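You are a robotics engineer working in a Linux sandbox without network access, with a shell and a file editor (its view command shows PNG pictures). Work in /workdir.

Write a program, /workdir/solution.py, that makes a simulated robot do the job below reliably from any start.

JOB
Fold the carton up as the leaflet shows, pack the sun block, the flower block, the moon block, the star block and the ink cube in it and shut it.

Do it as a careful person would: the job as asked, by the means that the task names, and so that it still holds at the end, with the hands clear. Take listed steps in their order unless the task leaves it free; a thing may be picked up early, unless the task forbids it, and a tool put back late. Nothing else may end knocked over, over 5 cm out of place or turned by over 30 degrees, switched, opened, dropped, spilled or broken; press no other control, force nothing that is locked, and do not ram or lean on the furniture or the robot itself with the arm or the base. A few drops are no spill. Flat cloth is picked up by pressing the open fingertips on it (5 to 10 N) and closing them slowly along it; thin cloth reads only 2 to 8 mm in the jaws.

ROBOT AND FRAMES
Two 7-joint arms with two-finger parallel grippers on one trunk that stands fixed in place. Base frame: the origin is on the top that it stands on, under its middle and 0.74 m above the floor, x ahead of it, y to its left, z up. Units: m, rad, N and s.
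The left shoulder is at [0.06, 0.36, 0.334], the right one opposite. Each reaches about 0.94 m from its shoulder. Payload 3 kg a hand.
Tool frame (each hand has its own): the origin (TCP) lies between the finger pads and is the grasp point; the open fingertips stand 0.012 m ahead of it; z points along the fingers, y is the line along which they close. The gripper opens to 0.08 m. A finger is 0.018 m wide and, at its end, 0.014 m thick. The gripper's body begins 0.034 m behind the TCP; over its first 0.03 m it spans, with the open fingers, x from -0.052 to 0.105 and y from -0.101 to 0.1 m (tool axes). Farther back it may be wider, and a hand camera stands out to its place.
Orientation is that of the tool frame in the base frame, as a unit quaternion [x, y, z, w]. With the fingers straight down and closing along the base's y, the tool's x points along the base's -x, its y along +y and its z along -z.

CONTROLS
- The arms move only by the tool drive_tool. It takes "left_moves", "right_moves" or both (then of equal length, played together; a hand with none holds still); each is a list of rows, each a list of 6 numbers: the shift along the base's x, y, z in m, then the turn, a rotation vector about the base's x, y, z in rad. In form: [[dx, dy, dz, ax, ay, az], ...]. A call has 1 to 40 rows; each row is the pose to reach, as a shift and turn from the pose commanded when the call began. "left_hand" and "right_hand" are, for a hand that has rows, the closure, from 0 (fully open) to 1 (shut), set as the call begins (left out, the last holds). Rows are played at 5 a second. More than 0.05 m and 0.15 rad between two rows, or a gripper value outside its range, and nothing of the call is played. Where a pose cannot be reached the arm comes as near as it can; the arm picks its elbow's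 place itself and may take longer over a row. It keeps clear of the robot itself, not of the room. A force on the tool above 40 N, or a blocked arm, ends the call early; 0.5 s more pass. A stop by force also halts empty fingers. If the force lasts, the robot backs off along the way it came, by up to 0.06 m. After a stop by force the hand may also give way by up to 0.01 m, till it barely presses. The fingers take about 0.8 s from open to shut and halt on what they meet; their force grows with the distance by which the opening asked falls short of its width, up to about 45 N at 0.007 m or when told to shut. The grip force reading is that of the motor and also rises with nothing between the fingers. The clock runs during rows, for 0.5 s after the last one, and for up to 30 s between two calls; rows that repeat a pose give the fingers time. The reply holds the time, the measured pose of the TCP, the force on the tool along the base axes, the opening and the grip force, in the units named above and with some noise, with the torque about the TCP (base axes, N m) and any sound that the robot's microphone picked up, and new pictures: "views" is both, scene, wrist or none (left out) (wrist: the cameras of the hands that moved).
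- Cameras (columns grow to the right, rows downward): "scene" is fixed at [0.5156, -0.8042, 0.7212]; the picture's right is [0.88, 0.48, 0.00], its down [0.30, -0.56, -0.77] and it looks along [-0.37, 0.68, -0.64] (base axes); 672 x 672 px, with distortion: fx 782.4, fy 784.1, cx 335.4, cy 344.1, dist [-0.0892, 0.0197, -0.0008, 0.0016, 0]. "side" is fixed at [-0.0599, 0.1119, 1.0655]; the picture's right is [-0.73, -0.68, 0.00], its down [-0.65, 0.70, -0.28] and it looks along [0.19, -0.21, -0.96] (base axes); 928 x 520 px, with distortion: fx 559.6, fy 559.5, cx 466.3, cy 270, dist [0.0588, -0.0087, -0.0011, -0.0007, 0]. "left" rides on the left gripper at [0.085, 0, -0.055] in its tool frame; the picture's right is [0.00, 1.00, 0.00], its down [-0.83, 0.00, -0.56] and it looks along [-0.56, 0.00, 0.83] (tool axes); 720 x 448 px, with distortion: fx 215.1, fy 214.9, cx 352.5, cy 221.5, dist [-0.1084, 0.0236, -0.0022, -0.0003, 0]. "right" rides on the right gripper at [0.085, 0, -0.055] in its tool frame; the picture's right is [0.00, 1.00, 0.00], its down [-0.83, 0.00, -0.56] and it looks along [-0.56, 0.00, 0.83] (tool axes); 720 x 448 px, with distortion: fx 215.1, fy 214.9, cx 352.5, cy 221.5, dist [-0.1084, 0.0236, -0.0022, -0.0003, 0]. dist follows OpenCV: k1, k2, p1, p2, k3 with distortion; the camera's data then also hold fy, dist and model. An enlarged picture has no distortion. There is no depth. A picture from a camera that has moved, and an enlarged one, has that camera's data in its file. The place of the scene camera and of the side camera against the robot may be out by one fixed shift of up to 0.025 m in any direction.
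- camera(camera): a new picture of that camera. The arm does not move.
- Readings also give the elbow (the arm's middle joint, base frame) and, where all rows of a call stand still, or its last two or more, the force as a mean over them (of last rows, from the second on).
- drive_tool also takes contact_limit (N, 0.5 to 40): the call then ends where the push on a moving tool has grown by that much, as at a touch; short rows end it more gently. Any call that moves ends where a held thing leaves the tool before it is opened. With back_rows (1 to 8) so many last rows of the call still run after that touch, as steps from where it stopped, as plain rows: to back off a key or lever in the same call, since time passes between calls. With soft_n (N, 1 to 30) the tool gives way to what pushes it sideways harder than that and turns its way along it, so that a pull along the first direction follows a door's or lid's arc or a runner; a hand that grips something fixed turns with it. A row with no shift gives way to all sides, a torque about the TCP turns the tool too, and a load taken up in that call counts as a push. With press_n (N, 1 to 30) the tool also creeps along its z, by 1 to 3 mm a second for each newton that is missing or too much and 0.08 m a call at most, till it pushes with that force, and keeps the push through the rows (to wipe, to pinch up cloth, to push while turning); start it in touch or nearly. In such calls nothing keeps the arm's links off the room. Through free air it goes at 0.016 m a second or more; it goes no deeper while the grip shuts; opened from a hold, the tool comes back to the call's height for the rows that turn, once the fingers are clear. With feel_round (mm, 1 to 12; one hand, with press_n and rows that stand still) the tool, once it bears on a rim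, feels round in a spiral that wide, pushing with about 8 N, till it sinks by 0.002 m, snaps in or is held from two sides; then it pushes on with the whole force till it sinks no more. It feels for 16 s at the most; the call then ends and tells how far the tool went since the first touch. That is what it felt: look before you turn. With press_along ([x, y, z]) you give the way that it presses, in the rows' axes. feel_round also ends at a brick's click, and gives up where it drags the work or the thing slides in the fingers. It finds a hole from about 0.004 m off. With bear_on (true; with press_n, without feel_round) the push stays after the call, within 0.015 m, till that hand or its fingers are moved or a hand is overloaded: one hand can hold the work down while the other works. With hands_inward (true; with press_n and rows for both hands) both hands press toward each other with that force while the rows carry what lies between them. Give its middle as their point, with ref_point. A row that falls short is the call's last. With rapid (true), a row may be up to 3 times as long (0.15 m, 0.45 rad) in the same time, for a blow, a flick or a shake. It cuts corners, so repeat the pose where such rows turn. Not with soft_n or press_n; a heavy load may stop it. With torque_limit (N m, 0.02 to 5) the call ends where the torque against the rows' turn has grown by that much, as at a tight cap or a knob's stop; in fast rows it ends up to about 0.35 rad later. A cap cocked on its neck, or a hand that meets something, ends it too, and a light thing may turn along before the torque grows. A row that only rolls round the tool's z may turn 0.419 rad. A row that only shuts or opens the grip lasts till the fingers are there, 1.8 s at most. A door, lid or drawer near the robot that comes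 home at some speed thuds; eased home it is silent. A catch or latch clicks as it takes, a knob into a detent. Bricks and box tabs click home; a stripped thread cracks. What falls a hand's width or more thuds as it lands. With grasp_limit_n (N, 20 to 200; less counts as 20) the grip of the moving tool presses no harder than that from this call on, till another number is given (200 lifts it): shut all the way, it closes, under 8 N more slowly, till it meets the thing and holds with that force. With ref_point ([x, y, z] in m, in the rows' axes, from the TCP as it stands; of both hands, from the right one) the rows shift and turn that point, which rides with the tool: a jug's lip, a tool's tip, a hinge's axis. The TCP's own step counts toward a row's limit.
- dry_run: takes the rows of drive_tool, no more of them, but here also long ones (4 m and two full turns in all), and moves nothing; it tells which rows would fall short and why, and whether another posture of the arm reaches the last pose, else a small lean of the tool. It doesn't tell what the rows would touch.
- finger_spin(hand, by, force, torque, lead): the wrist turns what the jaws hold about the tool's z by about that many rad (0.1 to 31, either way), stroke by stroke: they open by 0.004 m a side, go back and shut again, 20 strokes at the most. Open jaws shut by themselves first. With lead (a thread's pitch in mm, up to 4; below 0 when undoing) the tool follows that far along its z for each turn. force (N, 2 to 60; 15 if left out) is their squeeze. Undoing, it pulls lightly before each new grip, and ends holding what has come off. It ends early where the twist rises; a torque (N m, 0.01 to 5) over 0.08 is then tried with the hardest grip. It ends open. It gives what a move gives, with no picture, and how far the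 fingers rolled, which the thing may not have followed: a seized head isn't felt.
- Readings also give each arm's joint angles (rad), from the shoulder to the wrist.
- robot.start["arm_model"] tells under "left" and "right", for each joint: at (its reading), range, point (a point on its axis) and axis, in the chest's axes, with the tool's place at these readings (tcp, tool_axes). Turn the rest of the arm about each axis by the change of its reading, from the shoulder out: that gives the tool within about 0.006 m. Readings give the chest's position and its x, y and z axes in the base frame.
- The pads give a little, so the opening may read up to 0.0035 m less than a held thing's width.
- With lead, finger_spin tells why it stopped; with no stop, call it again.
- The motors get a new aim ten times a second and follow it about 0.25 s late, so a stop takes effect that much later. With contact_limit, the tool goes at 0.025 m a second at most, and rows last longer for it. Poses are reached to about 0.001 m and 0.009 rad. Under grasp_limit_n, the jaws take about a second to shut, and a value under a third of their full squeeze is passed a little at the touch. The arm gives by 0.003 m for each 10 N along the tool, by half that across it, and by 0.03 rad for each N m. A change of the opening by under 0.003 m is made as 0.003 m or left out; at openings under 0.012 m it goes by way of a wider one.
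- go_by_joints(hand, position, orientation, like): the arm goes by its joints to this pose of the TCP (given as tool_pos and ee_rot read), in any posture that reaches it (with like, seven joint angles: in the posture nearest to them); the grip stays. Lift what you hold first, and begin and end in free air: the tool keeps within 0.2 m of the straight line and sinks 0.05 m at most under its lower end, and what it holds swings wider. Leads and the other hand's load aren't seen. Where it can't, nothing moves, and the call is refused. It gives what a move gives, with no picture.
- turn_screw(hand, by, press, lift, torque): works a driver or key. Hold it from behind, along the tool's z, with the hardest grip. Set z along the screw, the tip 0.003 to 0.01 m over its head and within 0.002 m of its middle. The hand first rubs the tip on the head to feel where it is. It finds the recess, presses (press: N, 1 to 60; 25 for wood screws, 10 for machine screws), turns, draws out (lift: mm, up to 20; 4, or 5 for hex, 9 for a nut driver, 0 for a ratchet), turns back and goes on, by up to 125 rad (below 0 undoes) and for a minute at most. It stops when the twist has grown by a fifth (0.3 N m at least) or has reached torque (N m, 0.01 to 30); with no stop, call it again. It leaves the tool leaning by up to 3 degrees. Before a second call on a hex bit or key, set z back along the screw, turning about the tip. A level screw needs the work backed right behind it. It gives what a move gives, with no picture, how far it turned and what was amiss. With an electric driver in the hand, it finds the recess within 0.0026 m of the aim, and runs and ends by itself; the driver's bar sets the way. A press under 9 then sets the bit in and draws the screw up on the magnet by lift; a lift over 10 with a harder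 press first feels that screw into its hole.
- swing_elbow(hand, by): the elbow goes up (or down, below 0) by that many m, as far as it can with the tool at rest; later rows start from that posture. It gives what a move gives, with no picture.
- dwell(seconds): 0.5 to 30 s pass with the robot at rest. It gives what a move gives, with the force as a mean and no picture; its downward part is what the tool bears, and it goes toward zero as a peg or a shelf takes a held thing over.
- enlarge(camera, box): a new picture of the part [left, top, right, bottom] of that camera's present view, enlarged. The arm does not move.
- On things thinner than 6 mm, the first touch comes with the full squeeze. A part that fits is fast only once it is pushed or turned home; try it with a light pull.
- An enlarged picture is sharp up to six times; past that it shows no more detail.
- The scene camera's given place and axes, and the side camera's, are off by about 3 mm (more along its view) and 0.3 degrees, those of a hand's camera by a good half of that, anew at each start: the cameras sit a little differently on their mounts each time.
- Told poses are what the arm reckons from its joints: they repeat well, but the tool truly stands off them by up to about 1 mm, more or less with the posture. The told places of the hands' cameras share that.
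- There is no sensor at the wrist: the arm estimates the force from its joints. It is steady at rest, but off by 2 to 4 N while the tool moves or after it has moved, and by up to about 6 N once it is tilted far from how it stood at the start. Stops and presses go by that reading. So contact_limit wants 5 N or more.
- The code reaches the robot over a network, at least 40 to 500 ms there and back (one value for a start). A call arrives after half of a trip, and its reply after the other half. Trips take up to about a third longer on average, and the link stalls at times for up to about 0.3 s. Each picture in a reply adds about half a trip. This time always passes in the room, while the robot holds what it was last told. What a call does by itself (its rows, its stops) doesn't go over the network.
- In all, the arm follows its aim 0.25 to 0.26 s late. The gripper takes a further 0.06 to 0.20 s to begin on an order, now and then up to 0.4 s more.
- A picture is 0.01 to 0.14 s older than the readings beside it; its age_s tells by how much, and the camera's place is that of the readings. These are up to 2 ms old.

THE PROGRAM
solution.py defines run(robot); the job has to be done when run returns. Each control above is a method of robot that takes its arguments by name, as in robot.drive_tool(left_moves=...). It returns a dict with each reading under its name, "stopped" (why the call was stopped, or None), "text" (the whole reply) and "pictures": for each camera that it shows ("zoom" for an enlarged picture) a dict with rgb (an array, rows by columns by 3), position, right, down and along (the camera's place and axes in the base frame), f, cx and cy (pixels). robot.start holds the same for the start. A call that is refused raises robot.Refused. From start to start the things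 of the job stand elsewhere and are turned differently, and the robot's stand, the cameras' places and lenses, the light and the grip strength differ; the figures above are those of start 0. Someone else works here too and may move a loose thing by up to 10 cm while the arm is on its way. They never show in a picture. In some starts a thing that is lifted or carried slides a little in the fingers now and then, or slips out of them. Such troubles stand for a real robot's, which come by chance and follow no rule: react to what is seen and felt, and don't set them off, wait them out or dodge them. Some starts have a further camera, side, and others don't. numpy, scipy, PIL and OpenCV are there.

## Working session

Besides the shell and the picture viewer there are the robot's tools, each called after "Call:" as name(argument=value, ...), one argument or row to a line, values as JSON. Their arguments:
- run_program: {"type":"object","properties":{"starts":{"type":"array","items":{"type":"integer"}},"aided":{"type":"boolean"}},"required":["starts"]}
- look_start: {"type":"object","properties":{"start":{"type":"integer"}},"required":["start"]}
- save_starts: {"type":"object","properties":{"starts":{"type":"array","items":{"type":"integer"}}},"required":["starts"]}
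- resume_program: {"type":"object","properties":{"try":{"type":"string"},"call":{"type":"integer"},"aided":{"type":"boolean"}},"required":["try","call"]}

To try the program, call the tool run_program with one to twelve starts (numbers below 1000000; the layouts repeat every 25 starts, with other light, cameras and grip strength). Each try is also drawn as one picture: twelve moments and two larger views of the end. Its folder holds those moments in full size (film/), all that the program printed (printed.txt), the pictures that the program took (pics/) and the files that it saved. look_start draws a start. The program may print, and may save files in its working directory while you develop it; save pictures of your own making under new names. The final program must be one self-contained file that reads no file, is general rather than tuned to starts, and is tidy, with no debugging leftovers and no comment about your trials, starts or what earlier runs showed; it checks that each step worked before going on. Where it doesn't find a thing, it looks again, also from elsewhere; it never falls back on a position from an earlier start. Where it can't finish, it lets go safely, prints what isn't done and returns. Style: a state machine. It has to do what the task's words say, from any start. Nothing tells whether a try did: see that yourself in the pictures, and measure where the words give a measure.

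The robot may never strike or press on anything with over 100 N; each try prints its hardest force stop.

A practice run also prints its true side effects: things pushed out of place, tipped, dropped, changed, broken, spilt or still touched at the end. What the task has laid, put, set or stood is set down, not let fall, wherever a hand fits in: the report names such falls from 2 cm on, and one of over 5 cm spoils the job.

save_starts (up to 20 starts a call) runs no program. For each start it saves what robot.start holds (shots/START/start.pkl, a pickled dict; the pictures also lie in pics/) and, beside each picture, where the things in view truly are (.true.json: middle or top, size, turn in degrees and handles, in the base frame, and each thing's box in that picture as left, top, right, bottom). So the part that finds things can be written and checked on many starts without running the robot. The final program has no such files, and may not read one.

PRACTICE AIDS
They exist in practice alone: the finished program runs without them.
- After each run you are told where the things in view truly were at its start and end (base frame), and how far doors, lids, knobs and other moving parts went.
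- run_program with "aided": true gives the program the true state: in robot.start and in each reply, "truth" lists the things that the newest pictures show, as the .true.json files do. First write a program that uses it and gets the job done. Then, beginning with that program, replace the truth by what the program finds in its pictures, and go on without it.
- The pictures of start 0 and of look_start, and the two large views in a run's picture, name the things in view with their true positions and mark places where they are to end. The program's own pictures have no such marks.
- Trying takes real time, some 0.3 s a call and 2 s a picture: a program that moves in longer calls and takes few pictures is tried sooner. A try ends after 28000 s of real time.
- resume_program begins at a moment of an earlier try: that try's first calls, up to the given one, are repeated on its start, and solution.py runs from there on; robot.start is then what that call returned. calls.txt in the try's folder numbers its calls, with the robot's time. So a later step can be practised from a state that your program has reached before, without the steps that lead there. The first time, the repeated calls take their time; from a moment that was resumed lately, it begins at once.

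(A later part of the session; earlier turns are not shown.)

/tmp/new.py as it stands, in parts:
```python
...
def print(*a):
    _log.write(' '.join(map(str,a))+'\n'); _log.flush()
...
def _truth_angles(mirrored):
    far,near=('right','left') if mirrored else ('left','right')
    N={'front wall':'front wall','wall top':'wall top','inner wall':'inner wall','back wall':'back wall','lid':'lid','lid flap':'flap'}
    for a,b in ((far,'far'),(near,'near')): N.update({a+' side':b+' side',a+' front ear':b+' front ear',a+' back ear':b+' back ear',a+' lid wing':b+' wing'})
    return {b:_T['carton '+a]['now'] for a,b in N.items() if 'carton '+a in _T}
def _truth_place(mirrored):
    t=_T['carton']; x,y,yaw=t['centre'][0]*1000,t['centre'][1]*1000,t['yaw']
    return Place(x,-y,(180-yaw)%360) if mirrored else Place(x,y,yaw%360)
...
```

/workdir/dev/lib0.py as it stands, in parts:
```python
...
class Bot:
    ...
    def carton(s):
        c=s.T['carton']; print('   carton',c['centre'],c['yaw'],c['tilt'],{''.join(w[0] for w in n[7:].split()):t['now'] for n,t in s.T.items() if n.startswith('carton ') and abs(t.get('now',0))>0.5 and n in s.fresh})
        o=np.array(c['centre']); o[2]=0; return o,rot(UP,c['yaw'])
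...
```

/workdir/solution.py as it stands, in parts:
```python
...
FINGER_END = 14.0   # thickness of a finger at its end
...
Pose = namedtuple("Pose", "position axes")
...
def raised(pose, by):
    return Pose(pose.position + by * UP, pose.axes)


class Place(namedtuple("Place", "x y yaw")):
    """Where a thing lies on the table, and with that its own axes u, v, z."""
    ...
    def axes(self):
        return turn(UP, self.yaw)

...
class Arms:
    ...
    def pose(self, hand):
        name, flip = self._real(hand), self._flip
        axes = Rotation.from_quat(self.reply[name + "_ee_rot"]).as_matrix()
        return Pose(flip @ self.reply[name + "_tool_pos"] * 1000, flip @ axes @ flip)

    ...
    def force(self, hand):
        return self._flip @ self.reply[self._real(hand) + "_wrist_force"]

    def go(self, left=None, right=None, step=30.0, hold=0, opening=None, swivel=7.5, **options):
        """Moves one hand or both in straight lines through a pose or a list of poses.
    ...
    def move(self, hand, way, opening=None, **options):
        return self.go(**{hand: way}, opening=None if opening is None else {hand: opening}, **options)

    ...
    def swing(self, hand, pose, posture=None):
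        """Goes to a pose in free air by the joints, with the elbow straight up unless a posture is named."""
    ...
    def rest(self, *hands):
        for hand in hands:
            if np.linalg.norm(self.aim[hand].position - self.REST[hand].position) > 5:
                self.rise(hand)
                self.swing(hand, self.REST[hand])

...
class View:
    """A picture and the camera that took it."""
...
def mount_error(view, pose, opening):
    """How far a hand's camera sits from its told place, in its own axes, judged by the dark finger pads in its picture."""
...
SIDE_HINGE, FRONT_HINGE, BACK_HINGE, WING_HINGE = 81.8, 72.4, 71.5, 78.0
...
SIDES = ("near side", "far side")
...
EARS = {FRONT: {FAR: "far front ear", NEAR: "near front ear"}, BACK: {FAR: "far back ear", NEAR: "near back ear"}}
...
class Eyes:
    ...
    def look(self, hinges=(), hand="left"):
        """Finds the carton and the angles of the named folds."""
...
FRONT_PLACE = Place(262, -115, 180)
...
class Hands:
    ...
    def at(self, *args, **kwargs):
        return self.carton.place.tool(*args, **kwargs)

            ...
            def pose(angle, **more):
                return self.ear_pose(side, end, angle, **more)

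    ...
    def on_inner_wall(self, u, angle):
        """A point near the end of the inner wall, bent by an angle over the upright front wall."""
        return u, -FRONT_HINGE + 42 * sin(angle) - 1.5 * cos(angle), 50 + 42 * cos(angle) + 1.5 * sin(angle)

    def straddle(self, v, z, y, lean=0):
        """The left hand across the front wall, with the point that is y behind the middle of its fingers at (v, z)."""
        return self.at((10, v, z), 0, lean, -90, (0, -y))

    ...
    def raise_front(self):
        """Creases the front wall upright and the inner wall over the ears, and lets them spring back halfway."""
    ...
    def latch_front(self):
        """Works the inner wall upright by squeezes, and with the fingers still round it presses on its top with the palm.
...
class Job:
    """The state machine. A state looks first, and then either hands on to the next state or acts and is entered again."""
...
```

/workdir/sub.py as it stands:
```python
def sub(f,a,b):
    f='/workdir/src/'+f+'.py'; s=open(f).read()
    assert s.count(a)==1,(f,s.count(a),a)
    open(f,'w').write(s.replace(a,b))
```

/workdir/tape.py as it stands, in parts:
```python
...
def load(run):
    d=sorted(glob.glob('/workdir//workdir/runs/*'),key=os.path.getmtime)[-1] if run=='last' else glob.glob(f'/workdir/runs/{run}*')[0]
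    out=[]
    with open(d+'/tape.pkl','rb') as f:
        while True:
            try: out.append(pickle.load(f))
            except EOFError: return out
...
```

```bash
cd /workdir && cat > dev/y0.py <<'E'
import json as _json
def _setup(robot):
    job=Job(robot); arms=job.arms
    for hand,n in (('left','002'),('right','003')):
        live=View(robot.camera(camera=hand)['pictures'][hand]); now=arms.pose(hand)
        R=now.axes.T@live.axes; t=now.axes.T@(live.position-now.position)
        pic=_json.load(open(f'/workdir/runs/124_start1015/pics/{n}_{hand}.json')); pic['rgb']=cv2.imread(f'/workdir/runs/124_start1015/pics/{n}_{hand}.png')[...,::-1]
        pic={k:np.array(v) if isinstance(v,list) else v for k,v in pic.items()}
        view=View(pic); axes=view.axes@R.T; pose=Pose(view.position-axes@t,axes)
        arms.cameras[hand]=view,pose,mount_error(view,pose,80); print(hand,arms.cameras[hand][2])
    job.carton.place=Place(278,-12,180)
    job.carton.angle.update({n:80 for n in SIDES}); job.carton.angle.update({n:88 for e in EARS.values() for n in e.values()})
    return job
def _pk2(arms,tag=''):
    arms.robot.camera(camera='left'); A=_truth_angles(arms.mirrored)
    print('  peek',tag,np.array(_truth_place(arms.mirrored)),round(_T['carton']['centre'][2]*1000,1),' '.join(f"{''.join(w[0] for w in n.split())}={a:.1f}" for n,a in A.items() if abs(a)>2), 'Fr',arms.force('right'),'Fl',arms.force('left'))
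E
cat > dev/y1.py <<'E'
def _inner(robot):
    job=_setup(robot); arms=job.arms; H=job.hands
    job.eyes.look(SIDES); arms.rest('left'); H.raise_front()
    gap=46; outside=gap/2+FINGER_END
    arms.swing("left", H.straddle(-125, 110, outside), "roll front")
    arms.move("left", H.straddle(-125, 85, outside, 6), gap); _pk2(arms,'start')
    arms.go(left=[H.straddle(-108, 78, outside, 12), H.straddle(-85, 87, outside, 15)]
                    + [H.straddle(*H.on_inner_wall(0, angle)[1:], outside, lean)
                       for angle, lean in ((15, 18), (30, 22), (45, 28), (52, 34))], step=8); _pk2(arms,'pushed')
    for v,z,lean in ((-85, 46, 36), (-74.5, 44, 36), (-74.2, 43, 30), (-74, 42, 24), (-74, 40, 18), (-74, 38, 12), (-74,34,12),(-74, 30, 12),(-74,21,12)):
        try: arms.go(left=H.straddle(v,z,-gap/2,lean),step=4,swivel=4,hold=1)
        except Trouble as t:
            _pk2(arms,'stop'); break
        _pk2(arms,(v,z,lean))
    robot.camera(camera='right'); robot.camera(camera='scene')
E
./mk >/dev/null; cat dev/y0.py dev/y1.py >> solution.py; python3 -m py_compile solution.py && echo ok
```

```text
ok
```

Call:
resume_program(
  try="124_start1015",
  call=206,
  aided=true,
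)

```text
start 1015: the program ran to its end; ended at 653 s after 44 calls; force stops 2, the hardest at 47 N; side effects: order tray was pushed out of place; gift box front is still touched; gift box roll is still touched; gift box inner is still touched; gift box left side is still touched; picture: runs/125_start1015/film.png
truly, at the start (base frame, m): carton middle [0.161, -0.119, 0.002], turned -171.0 degrees; sun block middle [0.032, 0.123, 0.014], turned -87.0 degrees; carton inside top [0.161, -0.121, 0.003], turned -171.0 degrees; flower block middle [0.093, 0.127, 0.014], turned -87.0 degrees; moon block middle [0.215, 0.134, 0.014], turned -87.0 degrees; star block middle [0.276, 0.138, 0.014], turned -87.0 degrees; ink cube middle [0.154, 0.13, 0.014], turned -87.0 degrees; box folding leaflet middle [0.524, -0.063, 0.133], turned -91.0 degrees; yellow t-shirt middle [0.481, 0.349, 0.036], its own corners (two of the hem, then the upper outer ends) [[0.402, 0.345, 0.005], [0.474, 0.353, 0.005], [0.53, 0.251, 0.005], [0.426, 0.426, 0.005]], the middle of its top edge [0.565, 0.326, 0.009], 20% lying open; blue basket middle [0.478, 0.34, 0.04], turned -90.0 degrees; carton left side middle [0.266, -0.102, 0.002], turned to -0.0 degrees (shut 90.0, open 0.0)
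truly, at the end (base frame, m): carton middle [0.263, -0.114, 0.002], turned -180.0 degrees; sun block middle [0.072, 0.212, 0.014], turned -90.0 degrees; carton inside top [0.263, -0.116, 0.003], turned -180.0 degrees; flower block middle [0.133, 0.212, 0.014], turned -90.0 degrees; moon block middle [0.255, 0.213, 0.014], turned -90.0 degrees; star block middle [0.316, 0.213, 0.014], turned -90.0 degrees; ink cube middle [0.194, 0.212, 0.014], turned -90.0 degrees; carton inner wall middle [0.263, -0.069, 0.056], turned to 11.8 degrees (shut 90.0, open 0.0); carton wall top middle [0.263, -0.042, 0.051], turned to 76.1 degrees (shut 90.0, open 0.0); carton left back ear middle [0.317, -0.185, 0.026], turned to 84.5 degrees (shut 90.0, open 0.0); carton front wall middle [0.263, -0.04, 0.026], turned to 84.8 degrees (shut 90.0, open 0.0); carton left side middle [0.344, -0.114, 0.026], turned to 90.2 degrees (shut 90.0, open 0.0); carton right front ear middle [0.208, -0.05, 0.028], turned to 97.3 degrees (shut 90.0, open 0.0); carton left front ear middle [0.315, -0.046, 0.026], turned to 89.3 degrees (shut 90.0, open 0.0); carton right side middle [0.18, -0.114, 0.026], turned to 85.2 degrees (shut 90.0, open 0.0); carton back wall middle [0.263, -0.211, 0.002], turned to -0.2 degrees (shut 90.0, open 0.0)
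truly, parts that move: carton left side turns from 90 (shut) to 0 (open) degrees: -0 at the start, -0 to 134.9 on the way, 90.2 at the end; carton lid flap turns from 90 (shut) to 0 (open) degrees: 0 at the start, 0 to 0 on the way, 0 at the end; carton left lid wing turns from 90 (shut) to 0 (open) degrees: 0 at the start, 0 to 0.5 on the way, 0.4 at the end; carton left front ear turns from 90 (shut) to 0 (open) degrees: -0 at the start, -0.7 to 141.4 on the way, 89.3 at the end; carton front wall turns from 90 (shut) to 0 (open) degrees: -0 at the start, -0 to 90.5 on the way, 84.8 at the end; carton wall top turns from 90 (shut) to 0 (open) degrees: -0 at the start, -0.3 to 90.1 on the way, 76.1 at the end; carton inner wall turns from 90 (shut) to 0 (open) degrees: 0 at the start, 0 to 19.2 on the way, 11.8 at the end; carton lid turns from 90 (shut) to 0 (open) degrees: 0 at the start, 0 to 0.2 on the way, 0 at the end
```

```bash
cd /workdir; cut -c1-250 runs/125_start1015/log.txt; ls runs/125_start1015/pics | grep png | tail -16 | tr '\n' ' '
```

```text
#0 start
#1 camer
left [ 0.5  1.8 -3. ]
#2 camer
right [ 1.1 -0.2 -3. ]
#3 go_by l=303,-72,260 F=0,2,1 op=66
#4 enlar
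  see [278 -12 180] q=0.15 ns=80 nfe=88 nbe=88 fs=80 ffe=88 fbe=88 | err [ 15. 104.   0.] fw:51 wt:50 iw:7
#5 drive l=333,-132,280 F=0,3,0 op=66
#6 enlar
  see [ 262.2 -116.8  179.9] q=0.36 ns=82 nfe=88 nbe=88 fs=81 ffe=88 fbe=88 | err [-0.8 -0.8 -0.1] fw:51 wt:50 iw:7
#7 go_by l=287,-150,260 F=2,1,1 op=66
#8 enlar
  see [ 262. -117.  180.] q=0.42 ns=82 nfe=88 nbe=88 fs=80 ffe=88 fbe=88 | err [-1. -1. -0.] fw:51 wt:50 iw:7
#9 go_by l=380,300,330 F=2,-0,-1 op=66
#10 go_by r=350,-167,140 F=1,-2,1 op=23
#11 drive r=350,-166,82 F=2,-2,0 op=30
#12 drive r=350,-166,44 F=1,-1,2 op=30
#13 drive r=344,-166,44 F=2,0,2 op=3
#14 drive r=344,-165,58 F=1,-1,0 op=3
#15 go_by l=317,83,140 F=2,1,1 op=66
#16 drive l=317,84,16 F=2,1,1 op=0
#17 drive l=317,66,16 F=3,1,1 op=0
#18 drive l=317,62,32 F=2,-0,-1 op=0 r=344,-165,44 F=-1,-2,10 op=3
#19 drive l=317,-32,106 F=1,2,-0 op=0
#20 drive l=307,-71,65 F=-0,3,11 op=0
#21 dwell
#22 drive l=316,38,80 F=1,-0,0 op=0
#23 drive l=317,55,110 F=2,-1,0 op=0 r=344,-165,44 F=1,-1,3 op=3
#24 go_by l=252,47,123 F=3,-0,0 op=0
#25 drive l=252,48,94 F=2,-0,2 op=46
#26 camer
  peek start [ 263. -114.  180.] 2.0 fw=44.5 wt=51.6 iw=7.4 fs=90.0 ffe=86.8 fbe=84.5 ns=90.3 nfe=89.9 nbe=89.2 Fr [ 1.7 -0.8  2.1] Fl [ 1.6 -0.4  1.6]
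#27 drive l=252,-36,69 F=0,5,8 op=45
#28 camer
  peek pushed [ 263. -114.  180.] 2.0 fw=67.4 wt=72.4 iw=10.2 fs=90.1 ffe=88.4 fbe=84.5 ns=79.9 nfe=89.9 nbe=89.2 Fr [ 2.7 -1.9  1.6] Fl [0.5 4.6 7.6]
#29 drive l=252,-40,72 F=1,5,7 op=45
#30 camer
  peek (-85, 46, 36) [ 263. -114.  180.] 2.0 fw=74.2 wt=63.7 iw=9.6 fs=90.2 ffe=88.8 fbe=84.5 ns=79.9 nfe=89.9 nbe=89.2 Fr [ 3.2 -2.6  0.4] Fl [1.2 4.9 6.7]
#31 drive l=252,-51,73 F=1,5,20 op=44
#32 camer
  peek (-74.5, 44, 36) [ 263. -114.  180.] 2.0 fw=87.4 wt=52.3 iw=7.5 fs=90.2 ffe=89.5 fbe=84.5 ns=79.9 nfe=95.3 nbe=89.2 Fr [ 3.3 -2.1  0. ] Fl [ 0.7  5.  19.7]
#33 drive l=252,-54,72 F=0,5,18 op=44
#34 camer
  peek (-74.2, 43, 30) [ 263. -114.  180.] 2.0 fw=88.0 wt=57.5 iw=8.0 fs=90.3 ffe=89.5 fbe=84.5 ns=80.7 nfe=97.5 nbe=89.2 Fr [ 3.3 -2.3  1.5] Fl [ 0.1  4.8 17.5]
#35 drive l=252,-56,70 F=1,4,26 op=44
#36 camer
  peek (-74, 42, 24) [ 263. -114.  180.] 2.0 fw=87.7 wt=63.1 iw=9.4 fs=90.3 ffe=89.5 fbe=84.5 ns=81.9 nfe=98.7 nbe=89.2 Fr [ 3.2 -2.3  1.8] Fl [ 1.   4.4 26.3]
#37 drive l=252,-56,68 F=1,5,34 op=45
#38 camer
  peek (-74, 40, 18) [ 263. -114.  180.] 2.0 fw=84.6 wt=71.7 iw=11.2 fs=90.3 ffe=89.3 fbe=84.5 ns=83.7 nfe=96.6 nbe=89.2 Fr [ 3.6 -1.7 -0.1] Fl [ 1.3  5.3 34.4]
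#39 drive l=252,-59,66 F=-2,4,37 op=45
#40 camer
  peek (-74, 38, 12) [ 263. -114.  180.] 2.0 fw=86.5 wt=74.6 iw=12.4 fs=90.3 ffe=89.4 fbe=84.5 ns=85.1 nfe=99.4 nbe=89.2 Fr [ 3.6 -2.6  1.7] Fl [-1.5  4.3 37.4]
#41 drive l=253,-58,66 F=3,2,6 op=46 STOP stopped in row 2 (left hand): the force on the tool passed its limit at 47 N (the readings are from after the stop); the
#42 camer
  peek stop [ 263. -114.  180.] 2.0 fw=84.7 wt=76.2 iw=11.8 fs=90.2 ffe=89.3 fbe=84.5 ns=85.2 nfe=97.3 nbe=89.2 Fr [ 2.9 -1.5  0.8] Fl [2.9 2.3 5.5]
#43 camer
#44 camer
252_left.png 253_right.png 255_zoom.png 257_zoom.png 259_zoom.png 279_left.png 281_left.png 283_left.png 285_left.png 287_left.png 289_left.png 291_left.png 293_left.png 295_left.png 296_right.png 297_scene.png 
```

```bash
cd /workdir && python3 - <<'E'
import cv2, numpy as np
ims=[cv2.imread(f'runs/125_start1015/pics/{n}.png') for n in ('279_left','281_left','285_left','289_left','293_left','296_right')]
ims=[cv2.resize(i[40:400,140:620] if k<5 else i[0:360,120:600],(720,540),interpolation=cv2.INTER_CUBIC) for k,i in enumerate(ims)]
cv2.imwrite('v/m.png',np.vstack([np.hstack(ims[:2]),np.hstack(ims[2:4]),np.hstack(ims[4:])]))
E
```

```text
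(no output)
```

View /workdir/v/m.png

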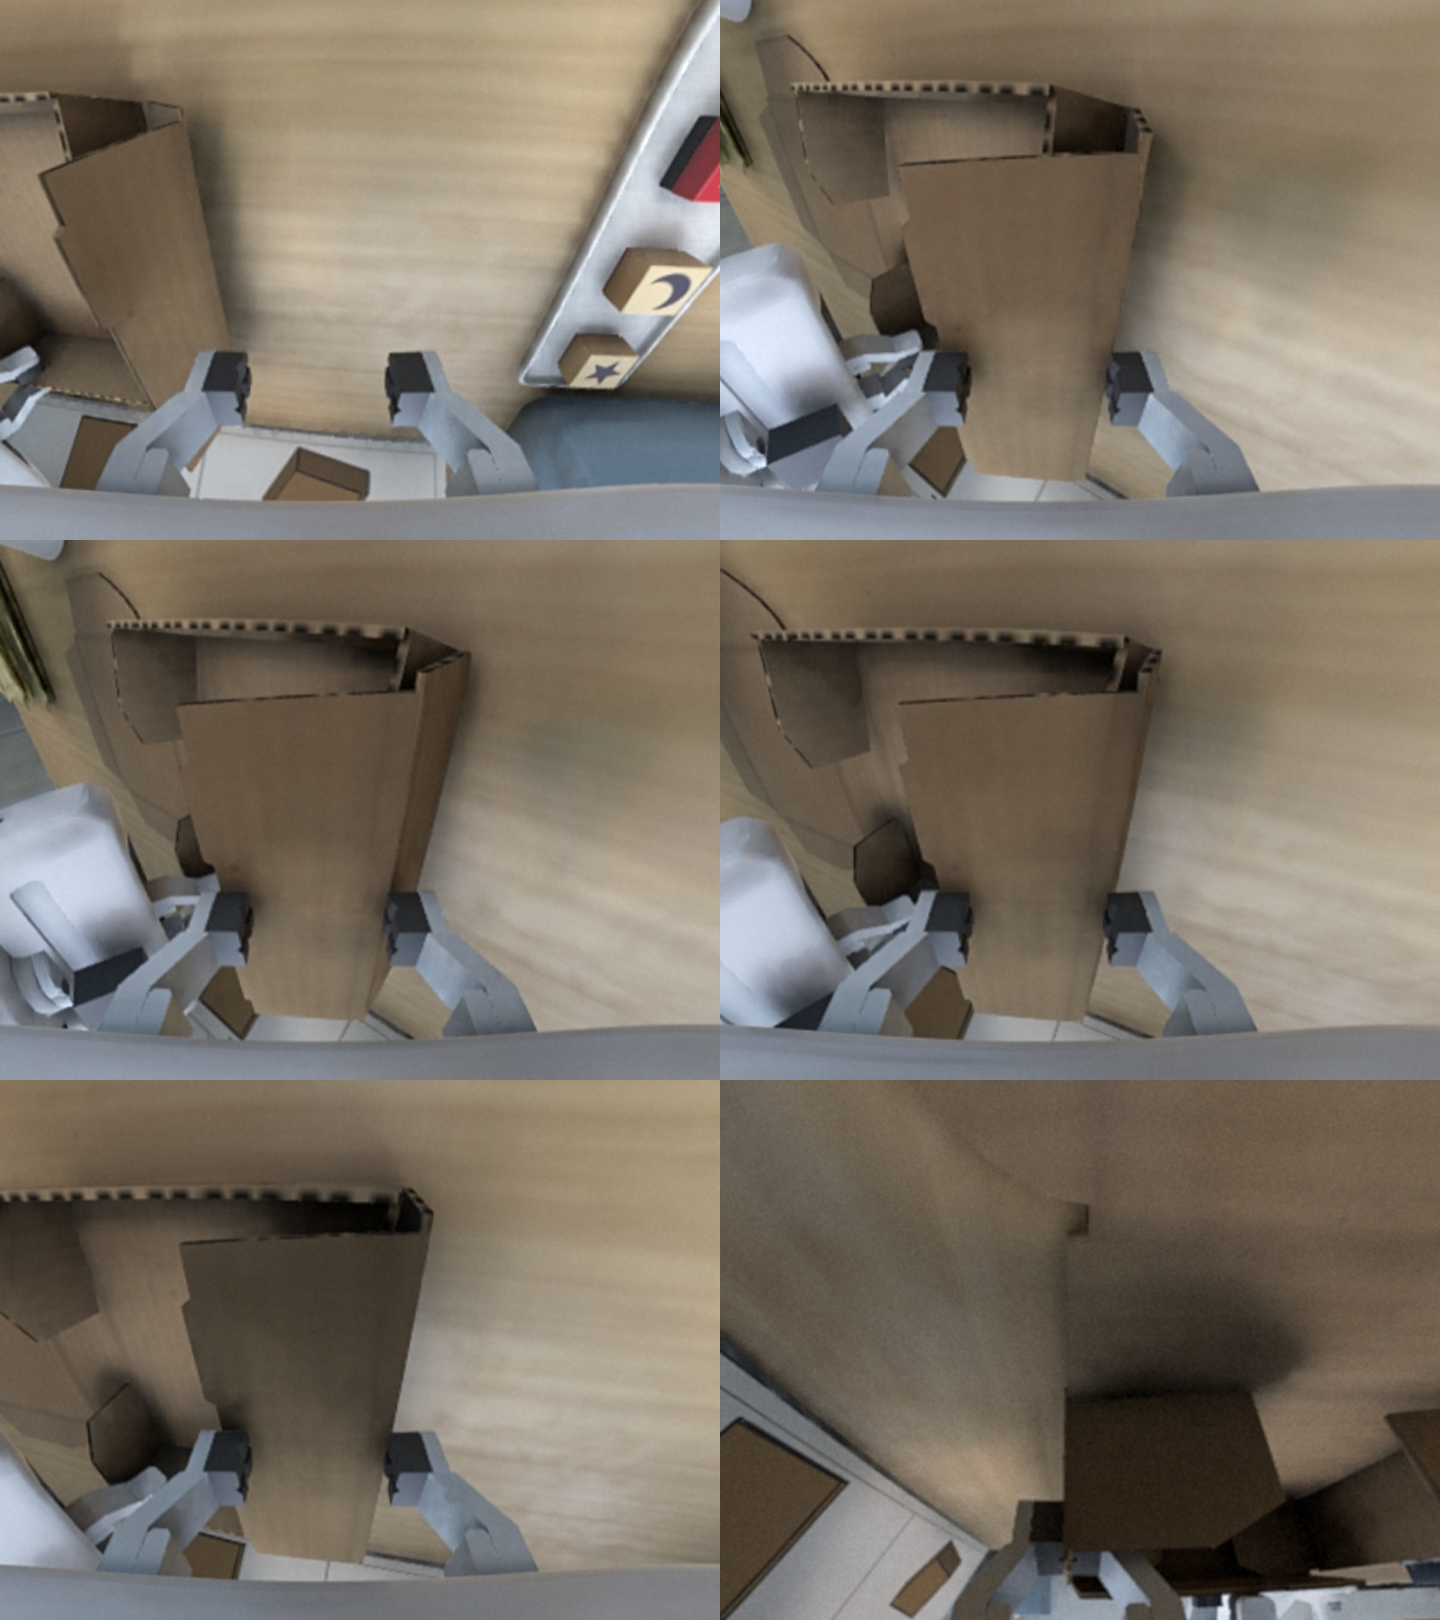

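```bash
cd /workdir && cat > dev/y2.py <<'E'
def _inner(robot):
    job=_setup(robot); arms=job.arms; H=job.hands; job.carton.place=FRONT_PLACE
    job.eyes.look(SIDES); arms.rest('left'); H.raise_front()
    wide,gap=62,46; outside=wide/2+FINGER_END
    arms.swing("left", H.straddle(-125, 110, outside), "roll front")
    arms.move("left", H.straddle(-125, 85, outside, 6), wide); _pk2(arms,'start')
    arms.go(left=[H.straddle(-108, 78, outside, 12), H.straddle(-85, 87, outside, 15)]
                    + [H.straddle(*H.on_inner_wall(0, angle)[1:], outside, lean)
                       for angle, lean in ((15, 18), (30, 22), (45, 28), (52, 34))], step=8); _pk2(arms,'pushed')
    for v,z,lean in ((-86, 41, 38), (-74.5, 41, 38), (-74, 40, 24), (-74, 38, 12), (-74, 30, 12),(-74,21,12)):
        try: arms.move("left",H.straddle(v,z,-gap/2,lean),gap,step=4,swivel=4,hold=1)
        except Trouble as t:
            _pk2(arms,'stop'); return
        _pk2(arms,(v,z,lean))
    arms.move("right", raised(arms.aim["right"], 1.5), 32, hold=3)
    arms.go(right=[H.at((-SIDE_HINGE, 60, 66), 90, 25, 90), H.at((-125, 90, 90), 90, 15, 90)])
    H.latch_front(); _pk2(arms,'end')
E
./mk >/dev/null; cat dev/y0.py dev/y2.py >> solution.py; python3 -m py_compile solution.py && echo ok
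```

```text
ok
```

Call:
resume_program(
  try="124_start1015",
  call=206,
  aided=true,
)

```text
start 1015: the program ran to its end; ended at 692 s after 56 calls; force stops 0; side effects: order tray was pushed out of place; picture: runs/126_start1015/film.png
truly, at the start (base frame, m): carton middle [0.161, -0.119, 0.002], turned -171.0 degrees; sun block middle [0.032, 0.123, 0.014], turned -87.0 degrees; carton inside top [0.161, -0.121, 0.003], turned -171.0 degrees; flower block middle [0.093, 0.127, 0.014], turned -87.0 degrees; moon block middle [0.215, 0.134, 0.014], turned -87.0 degrees; star block middle [0.276, 0.138, 0.014], turned -87.0 degrees; ink cube middle [0.154, 0.13, 0.014], turned -87.0 degrees; box folding leaflet middle [0.524, -0.063, 0.133], turned -91.0 degrees; yellow t-shirt middle [0.481, 0.349, 0.036], its own corners (two of the hem, then the upper outer ends) [[0.402, 0.345, 0.005], [0.474, 0.353, 0.005], [0.53, 0.251, 0.005], [0.426, 0.426, 0.005]], the middle of its top edge [0.565, 0.326, 0.009], 20% lying open; blue basket middle [0.478, 0.34, 0.04], turned -90.0 degrees; carton left side middle [0.266, -0.102, 0.002], turned to -0.0 degrees (shut 90.0, open 0.0)
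truly, at the end (base frame, m): carton middle [0.263, -0.117, 0.002], turned -180.0 degrees; sun block middle [0.072, 0.212, 0.014], turned -90.0 degrees; carton inside top [0.263, -0.119, 0.003], turned -180.0 degrees; flower block middle [0.133, 0.212, 0.014], turned -90.0 degrees; moon block middle [0.255, 0.213, 0.014], turned -90.0 degrees; star block middle [0.316, 0.213, 0.014], turned -90.0 degrees; ink cube middle [0.194, 0.212, 0.014], turned -90.0 degrees; carton wall top middle [0.263, -0.049, 0.051], turned to 89.4 degrees (shut 90.0, open 0.0); carton front wall middle [0.263, -0.046, 0.026], turned to 89.4 degrees (shut 90.0, open 0.0); carton inner wall middle [0.263, -0.053, 0.026], turned to 89.8 degrees (shut 90.0, open 0.0); carton right front ear middle [0.21, -0.049, 0.026], turned to 89.6 degrees (shut 90.0, open 0.0); carton left front ear middle [0.315, -0.049, 0.026], turned to 89.6 degrees (shut 90.0, open 0.0); carton left back ear middle [0.317, -0.189, 0.026], turned to 83.7 degrees (shut 90.0, open 0.0); carton right side middle [0.181, -0.118, 0.026], turned to 89.2 degrees (shut 90.0, open 0.0); carton left side middle [0.345, -0.117, 0.026], turned to 89.2 degrees (shut 90.0, open 0.0); carton left lid wing middle [0.359, -0.308, 0.002], turned to 0.4 degrees (shut 90.0, open 0.0)
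truly, parts that move: carton left side turns from 90 (shut) to 0 (open) degrees: -0 at the start, -0 to 90.1 on the way, 89.2 at the end; carton inner wall turns from 90 (shut) to 0 (open) degrees: 6.7 at the start, 6.7 to 106.8 on the way, 89.8 at the end; carton left back ear turns from 90 (shut) to 0 (open) degrees: 84.6 at the start, 83.7 to 84.6 on the way, 83.7 at the end; carton right back ear turns from 90 (shut) to 0 (open) degrees: 89.3 at the start, 88.4 to 89.3 on the way, 88.4 at the end; carton left front ear turns from 90 (shut) to 0 (open) degrees: 83.9 at the start, 83.9 to 90.6 on the way, 89.6 at the end; carton wall top turns from 90 (shut) to 0 (open) degrees: 50.1 at the start, 50 to 97.3 on the way, 89.4 at the end; carton right side turns from 90 (shut) to 0 (open) degrees: 80 at the start, 79.9 to 91.6 on the way, 89.2 at the end; carton right front ear turns from 90 (shut) to 0 (open) degrees: 90 at the start, 89.5 to 104.5 on the way, 89.6 at the end
```

```bash
cd /workdir; cut -c1-220 runs/126_start1015/log.txt | tail -42
```

```text
#23 camer
  peek pushed [ 263. -114.  180.] 2.0 fw=66.3 wt=76.0 iw=10.7 fs=90.0 ffe=88.3 fbe=84.5 ns=79.9 nfe=90.0 nbe=89.2 Fr [ 0.7 -2.7  3.4] Fl [0.8 1.4 1.6]
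#24 drive l=252,-38,66 F=3,2,-1 op=46
#25 camer
  peek (-86, 41, 38) [ 263. -114.  180.] 2.0 fw=72.5 wt=70.0 iw=10.4 fs=90.0 ffe=88.6 fbe=84.5 ns=79.9 nfe=90.0 nbe=89.2 Fr [ 1.5 -2.9  2. ] Fl [ 2.8  1.7 -0.8]
#26 drive l=252,-50,66 F=2,4,-0 op=46
#27 camer
  peek (-74.5, 41, 38) [ 262. -115.  180.] 2.0 fw=86.7 wt=59.0 iw=8.7 fs=90.0 ffe=89.4 fbe=84.5 ns=80.1 nfe=97.4 nbe=89.2 Fr [ 1.5 -3.6  1.3] Fl [ 2.4  4.1 -0.4]
#28 drive l=252,-56,62 F=2,2,0 op=46
#29 camer
  peek (-74, 40, 24) [ 262. -114.  180.] 2.0 fw=89.6 wt=70.2 iw=11.1 fs=90.0 ffe=89.6 fbe=84.5 ns=84.0 nfe=104.4 nbe=89.2 Fr [ 1.2 -2.4  1.6] Fl [1.8 2.5 0.4]
#30 drive l=252,-61,56 F=3,1,2 op=46
#31 camer
  peek (-74, 38, 12) [ 262. -114.  180.] 2.0 fw=90.3 wt=82.8 iw=13.3 fs=89.9 ffe=89.8 fbe=84.5 ns=89.3 nfe=104.2 nbe=89.2 Fr [ 1.4 -1.2  1.8] Fl [3.2 1.2 2.5]
#32 drive l=252,-61,48 F=2,1,3 op=46
#33 camer
  peek (-74, 30, 12) [ 262. -114.  180.] 2.0 fw=90.5 wt=91.5 iw=14.6 fs=89.9 ffe=90.0 fbe=84.5 ns=91.5 nfe=99.7 nbe=89.2 Fr [ 1.7 -2.1  1.8] Fl [1.6 1.  3.2]
#34 drive l=252,-61,42 F=2,3,8 op=46
#35 camer
  peek (-74, 21, 12) [ 262. -114.  180.] 2.0 fw=90.5 wt=89.4 iw=25.5 fs=89.9 ffe=90.3 fbe=84.5 ns=91.6 nfe=98.2 nbe=89.2 Fr [ 1.7 -2.2  1.8] Fl [2.3 3.2 8.5]
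#36 drive r=344,-165,45 F=1,-2,2 op=32
#37 drive r=387,-209,102 F=0,-1,1 op=32
#38 drive l=252,-59,39 F=2,-0,2 op=35
#39 drive l=252,-54,35 F=-0,-1,1 op=27 STOP stopped in row 3 (left hand): the held thing left the tool; the commanded pose is now the measured one
#40 drive l=252,-54,36 F=-1,1,5 op=29
#41 drive l=252,-53,33 F=-1,2,9 op=21
#42 drive l=252,-55,25 F=0,0,3 op=28
#43 drive l=252,-45,26 F=1,1,2 op=18
#44 drive l=252,-55,24 F=2,1,-0 op=28
#45 drive l=252,-45,25 F=2,-1,-1 op=9
#46 drive l=252,-47,24 F=2,0,1 op=13
#47 drive l=252,-49,18 F=-2,3,18 op=13 heard: click, click
#48 dwell
#49 drive l=252,-48,24 F=2,0,0 op=13
#50 drive l=252,-52,24 F=1,1,0 op=22
#51 drive l=253,-55,18 F=-1,10,26 op=30
#52 dwell
#53 drive l=252,-56,24 F=2,0,-1 op=30
#54 drive l=252,-47,26 F=1,-1,-1 op=50
#55 drive l=252,-46,93 F=2,-0,-0 op=50
#56 camer
  peek end [ 263. -117.  180.] 2.0 fw=89.4 wt=89.4 iw=89.8 fs=89.2 ffe=89.6 fbe=83.7 ns=89.2 nfe=89.6 nbe=88.4 Fr [ 0.4 -0.4  0.2] Fl [ 1.9 -0.4 -0.3]
```

```bash
cd /workdir && python3 - <<'E'
from sub import sub
sub('d_steps','''        arms, gap = self.arms, 46
        outside = gap / 2 + FINGER_END
        arms.swing("left", self.straddle(-125, 110, outside), "roll front")
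        arms.move("left", self.straddle(-125, 85, outside, 6), gap)
''','''        arms, wide, gap = self.arms, 62, 46
        outside = wide / 2 + FINGER_END

        # The fingers are wide apart at first, so that the outer one comes down clear of the top of the wall.
        arms.swing("left", self.straddle(-125, 110, outside), "roll front")
        arms.move("left", self.straddle(-125, 85, outside, 6), wide)
''')
sub('d_steps','''            arms.go(left=[self.straddle(v, z, -gap / 2, 36) for v, z in ((-140, 60), (-114, 38), (-98, 41))], step=8)
''','''            arms.move("left", [self.straddle(v, z, -gap / 2, 36) for v, z in ((-140, 60), (-114, 38), (-98, 41))], gap, step=8)
        arms.move("left", self.straddle(-86, 41, -gap / 2, 38), gap, step=4, swivel=4, hold=1)
''')
sub('d_steps','''((-85, 46, 36), (-74.5, 44, 36), (-74, 42, 24), (-74, 38, 12), (-74, 21, 12))], step=4, swivel=4, hold=3)''','''((-74.5, 41, 38), (-74, 40, 24), (-74, 38, 12), (-74, 21, 12))], step=4, swivel=4, hold=3)''')
E
grep -n -A26 "def roll_front" src/d_steps.py
python3 - <<'E'
import re
for run in ('124_start1017','124_start1020','124_start1000'):
    L=[l.split() for l in open(f'/workdir/runs/{run}/calls.txt')]
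    print(run,' '.join(f"{l[0]}{l[3][0].upper() if l[3][:2]!='dw' else 'W'}" for l in L if l[3][0] in 'ec' or l[3]=='dwell'))
E
ls runs/124_start1017/pics | grep zoom.png | tr '\n' ' '; echo; ls runs/124_start1020/pics | grep zoom.png | tr '\n' ' '
```

```text
301:    def roll_front(self):
302-        """Rolls the inner wall over the ears: the open left hand pushes it in with one finger and straddles both walls."""
303-        arms, wide, gap = self.arms, 62, 46
304-        outside = wide / 2 + FINGER_END
305-
306-        # The fingers are wide apart at first, so that the outer one comes down clear of the top of the wall.
307-        arms.swing("left", self.straddle(-125, 110, outside), "roll front")
308-        arms.move("left", self.straddle(-125, 85, outside, 6), wide)
309-        if self.carton.angle["inner wall"] < 60:
310-            arms.go(left=[self.straddle(-108, 78, outside, 12), self.straddle(-85, 87, outside, 15)]
311-                    + [self.straddle(*self.on_inner_wall(0, angle)[1:], outside, lean)
312-                       for angle, lean in ((15, 18), (30, 22), (45, 28), (52, 34))], step=8)
313-        else:
314-            arms.move("left", [self.straddle(v, z, -gap / 2, 36) for v, z in ((-140, 60), (-114, 38), (-98, 41))], gap, step=8)
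315-        arms.move("left", self.straddle(-86, 41, -gap / 2, 38), gap, step=4, swivel=4, hold=1)
316-
317-        # The wall is set upright while the inner wall still slopes upward, or that would drag an ear in with it.
318-        arms.go(left=[self.straddle(v, z, -gap / 2, lean) for v, z, lean in
319-                      ((-74.5, 41, 38), (-74, 40, 24), (-74, 38, 12), (-74, 21, 12))], step=4, swivel=4, hold=3)
320-        arms.move("right", raised(arms.aim["right"], 1.5), 32, hold=3)
321-        arms.go(right=[self.at((-SIDE_HINGE, 60, 66), 90, 25, 90), self.at((-125, 90, 90), 90, 15, 90)])
322-        self.carton.angle.update({"front wall": 55, "wall top": 40, "inner wall": 70})
323-
324-    def latch_front(self):
325-        """Works the inner wall upright by squeezes, and with the fingers still round it presses on its top with the palm.
326-
327-        With the fingers close to the wall the palm drives the tabs into their slots; as they part it rolls the top flat.
124_start1017 2C 3C 6E 7E 10C 20C 23E 32E 35E 43E 44E 57W 60W 64W 69W 76E 77E 88E 97W 104W 111E 122E 130W 137W 146E 147E 160W 176W 180W 188E 199E 212W 215W 219W 224W 231E 232E 243E 256E 257E 261E 272E 278W 283E 285E 287E 289E 294E 301E 303E 305E 310E 317E 319E 321E 326E 333E 335E 337E 342E 349E 351E 353E 358E 365E 367E 387W 393E 394E 404E 407E 416E 419C 429C
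124_start1020 2C 3C 6E 7E 10C 20C 23E 32E 35E 45E 55E 56E 69W 72W 76W 81W 88E 89E 100E 109W 116W 123E 134E 143E 151W 158W 167E 168E 181W 197W 201W 209E 220E 233W 236W 240W 245W 252E 253E 264E 272W 278E 279E 285W 290E 292E 294E 296E 301E 308E 310E 312E 317E 324E 326E 328E 333E 340E 342E 344E 349E 356E 358E 360E 365E 372E 374E 393W 399E 400E 410E 413E 422E 425C 435C
124_start1000 2C 3C 6E 7E 10C 20C 23E 32E 35E 44E 52E 53E 66W 69W 73W 78W 85E 86E 97E 106W 113W 120E 131E 139W 146W 155E 156E 169W 190W 194W 202E 213E 226W 229W 233W 238W 245E 246E 257E 265W 271E 272E 278W 283E 285E 287E 289E 294E 301E 303E 305E 310E 317E 319E 321E 326E 333E 335E 337E 342E 349E 351E 353E 358E 365E 367E 387W 393E 394E 404E 407E 416E 419C 429C
007_zoom.png 008_zoom.png 030_zoom.png 042_zoom.png 046_zoom.png 056_zoom.png 057_zoom.png 100_zoom.png 101_zoom.png 114_zoom.png 142_zoom.png 155_zoom.png 183_zoom.png 184_zoom.png 229_zoom.png 241_zoom.png 276_zoom.png 277_zoom.png 289_zoom.png 303_zoom.png 304_zoom.png 308_zoom.png 320_zoom.png 332_zoom.png 334_zoom.png 336_zoom.png 338_zoom.png 343_zoom.png 351_zoom.png 353_zoom.png 355_zoom.png 360_zoom.png 367_zoom.png 369_zoom.png 372_zoom.png 377_zoom.png 384_zoom.png 386_zoom.png 388_zoom.png 394_zoom.png 401_zoom.png 403_zoom.png 405_zoom.png 410_zoom.png 417_zoom.png 419_zoom.png 447_zoom.png 448_zoom.png 458_zoom.png 461_zoom.png 471_zoom.png 
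007_zoom.png 008_zoom.png 030_zoom.png 042_zoom.png 046_zoom.png 059_zoom.png 072_zoom.png 073_zoom.png 115_zoom.png 116_zoom.png 129_zoom.png 156_zoom.png 168_zoom.png 178_zoom.png 206_zoom.png 207_zoom.png 252_zoom.png 264_zoom.png 298_zoom.png 299_zoom.png 311_zoom.png 326_zoom.png 327_zoom.png 339_zoom.png 341_zoom.png 343_zoom.png 345_zoom.png 351_zoom.png 358_zoom.png 360_zoom.png 362_zoom.png 367_zoom.png 374_zoom.png 377_zoom.png 379_zoom.png 384_zoom.png 391_zoom.png 393_zoom.png 395_zoom.png 401_zoom.png 408_zoom.png 410_zoom.png 412_zoom.png 417_zoom.png 424_zoom.png 426_zoom.png 453_zoom.png 454_zoom.png 464_zoom.png 467_zoom.png 477_zoom.png 
```

```bash
cd /workdir && sed -n '243,272p' runs/124_start1017/calls.txt | paste -sd'|'; sed -n '123,144p' runs/124_start1020/calls.txt | paste -sd'|'; python3 - <<'E'
import cv2, numpy as np
ims=[cv2.imread(f'runs/124_start1017/pics/{n}_zoom.png') for n in ('289','303','304','308')]+[cv2.imread(f'runs/124_start1020/pics/{n}_zoom.png') for n in ('168','178')]
ims=[cv2.resize(i,(700,438)) for i in ims]
cv2.imwrite('v/m.png',np.vstack([np.hstack(ims[:2]),np.hstack(ims[2:4]),np.hstack(ims[4:])]))
E
```

```text
243 655.4 s enlarge|244 658.8 s go_by_joints|245 661.5 s go_by_joints|246 665.3 s go_by_joints|247 667.7 s drive_tool|248 670.0 s drive_tool|249 672.4 s drive_tool|250 678.9 s drive_tool|251 681.1 s drive_tool|252 682.7 s drive_tool|253 684.1 s drive_tool|254 687.7 s go_by_joints|255 691.6 s go_by_joints|256 691.9 s enlarge|257 692.9 s enlarge|258 696.2 s go_by_joints|259 699.0 s go_by_joints|260 701.8 s go_by_joints|261 702.1 s enlarge|262 705.5 s go_by_joints|263 708.7 s go_by_joints|264 710.3 s drive_tool|265 712.7 s drive_tool|266 715.1 s drive_tool|267 717.9 s drive_tool|268 719.9 s drive_tool|269 722.5 s go_by_joints|270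 724.0 s drive_tool|271 727.1 s go_by_joints|272 727.4 s enlarge
123 292.5 s enlarge|124 295.6 s go_by_joints|125 298.4 s go_by_joints|126 299.8 s drive_tool|127 302.0 s drive_tool|128 303.8 s drive_tool|129 305.5 s drive_tool|130 307.5 s drive_tool|131 308.8 s drive_tool|132 311.6 s go_by_joints|133 313.6 s go_by_joints|134 313.8 s enlarge|135 318.5 s go_by_joints|136 320.5 s drive_tool|137 322.1 s drive_tool|138 324.0 s drive_tool|139 325.5 s drive_tool|140 327.5 s drive_tool|141 330.3 s go_by_joints|142 332.5 s go_by_joints|143 332.7 s enlarge|144 337.4 s go_by_joints
```

View /workdir/v/m.png

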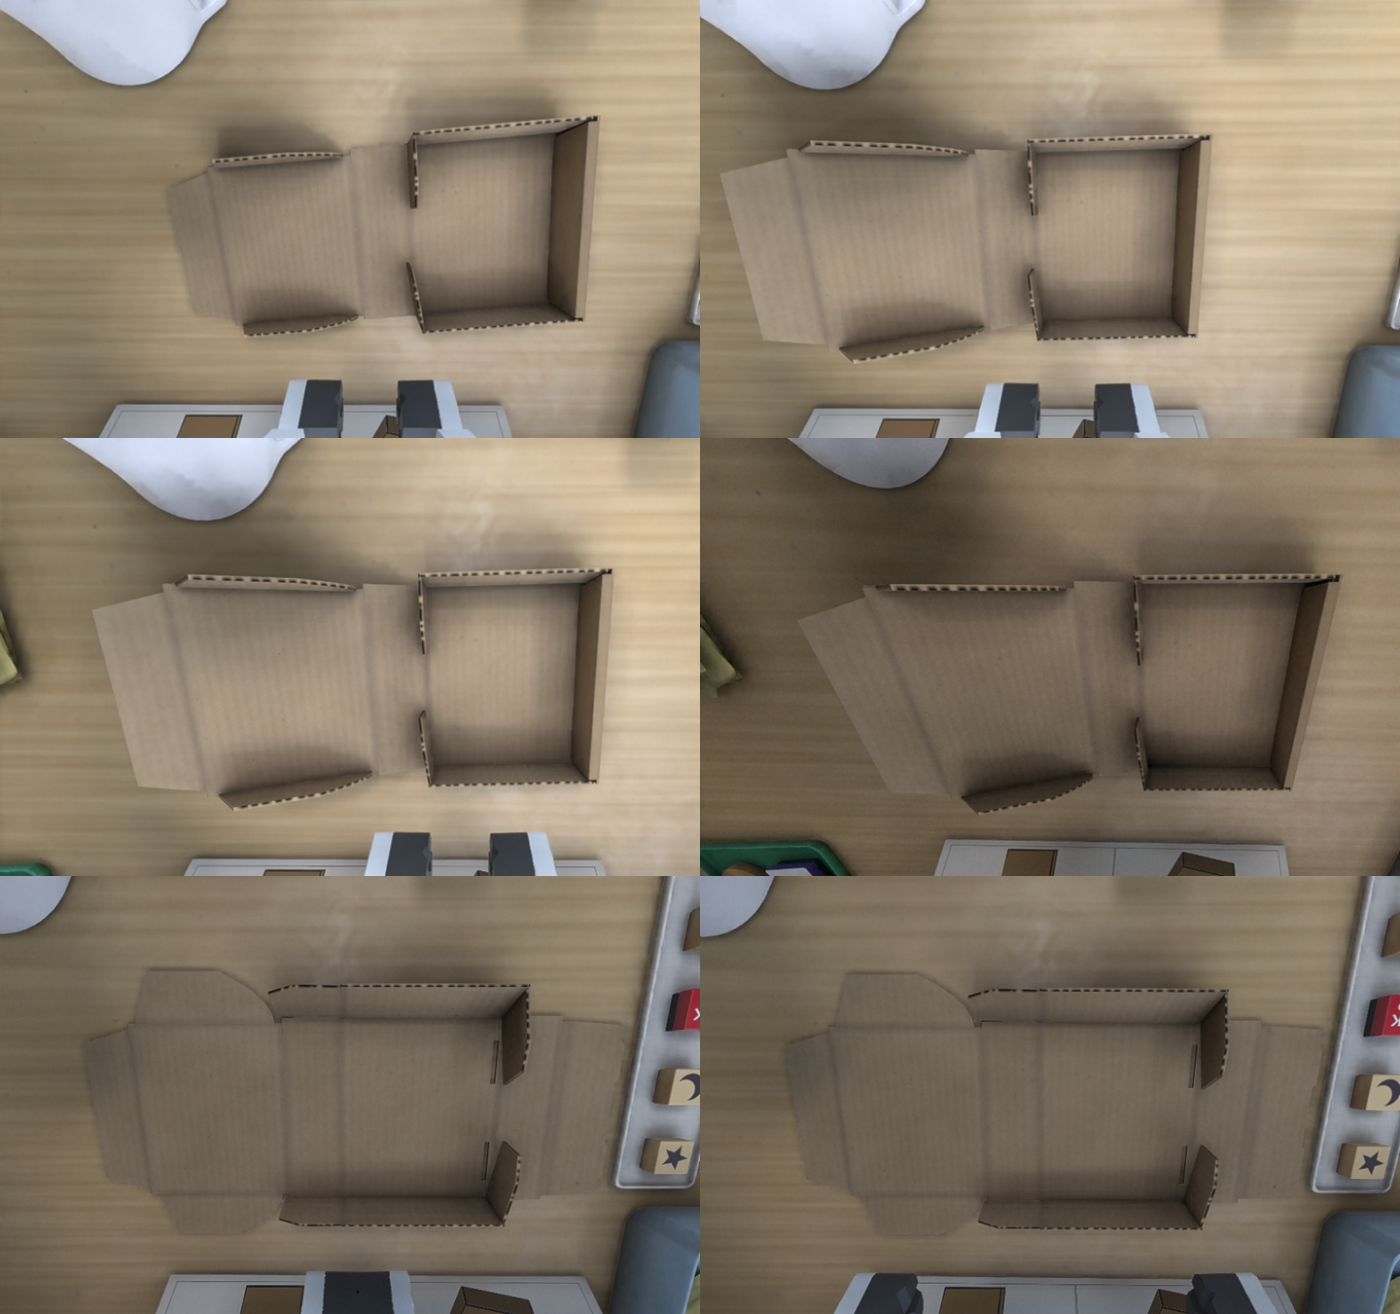

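```bash
cd /workdir && cp -r src bak/src_127 && cat src/a_base.py src/b_view.py src/c_model.py src/c2_eyes.py src/d_steps.py src/e_job.py > solution.py && python3 -m py_compile solution.py && cp solution.py bak/solution_127.py && grep -c "" solution.py
```

```text
1629
```

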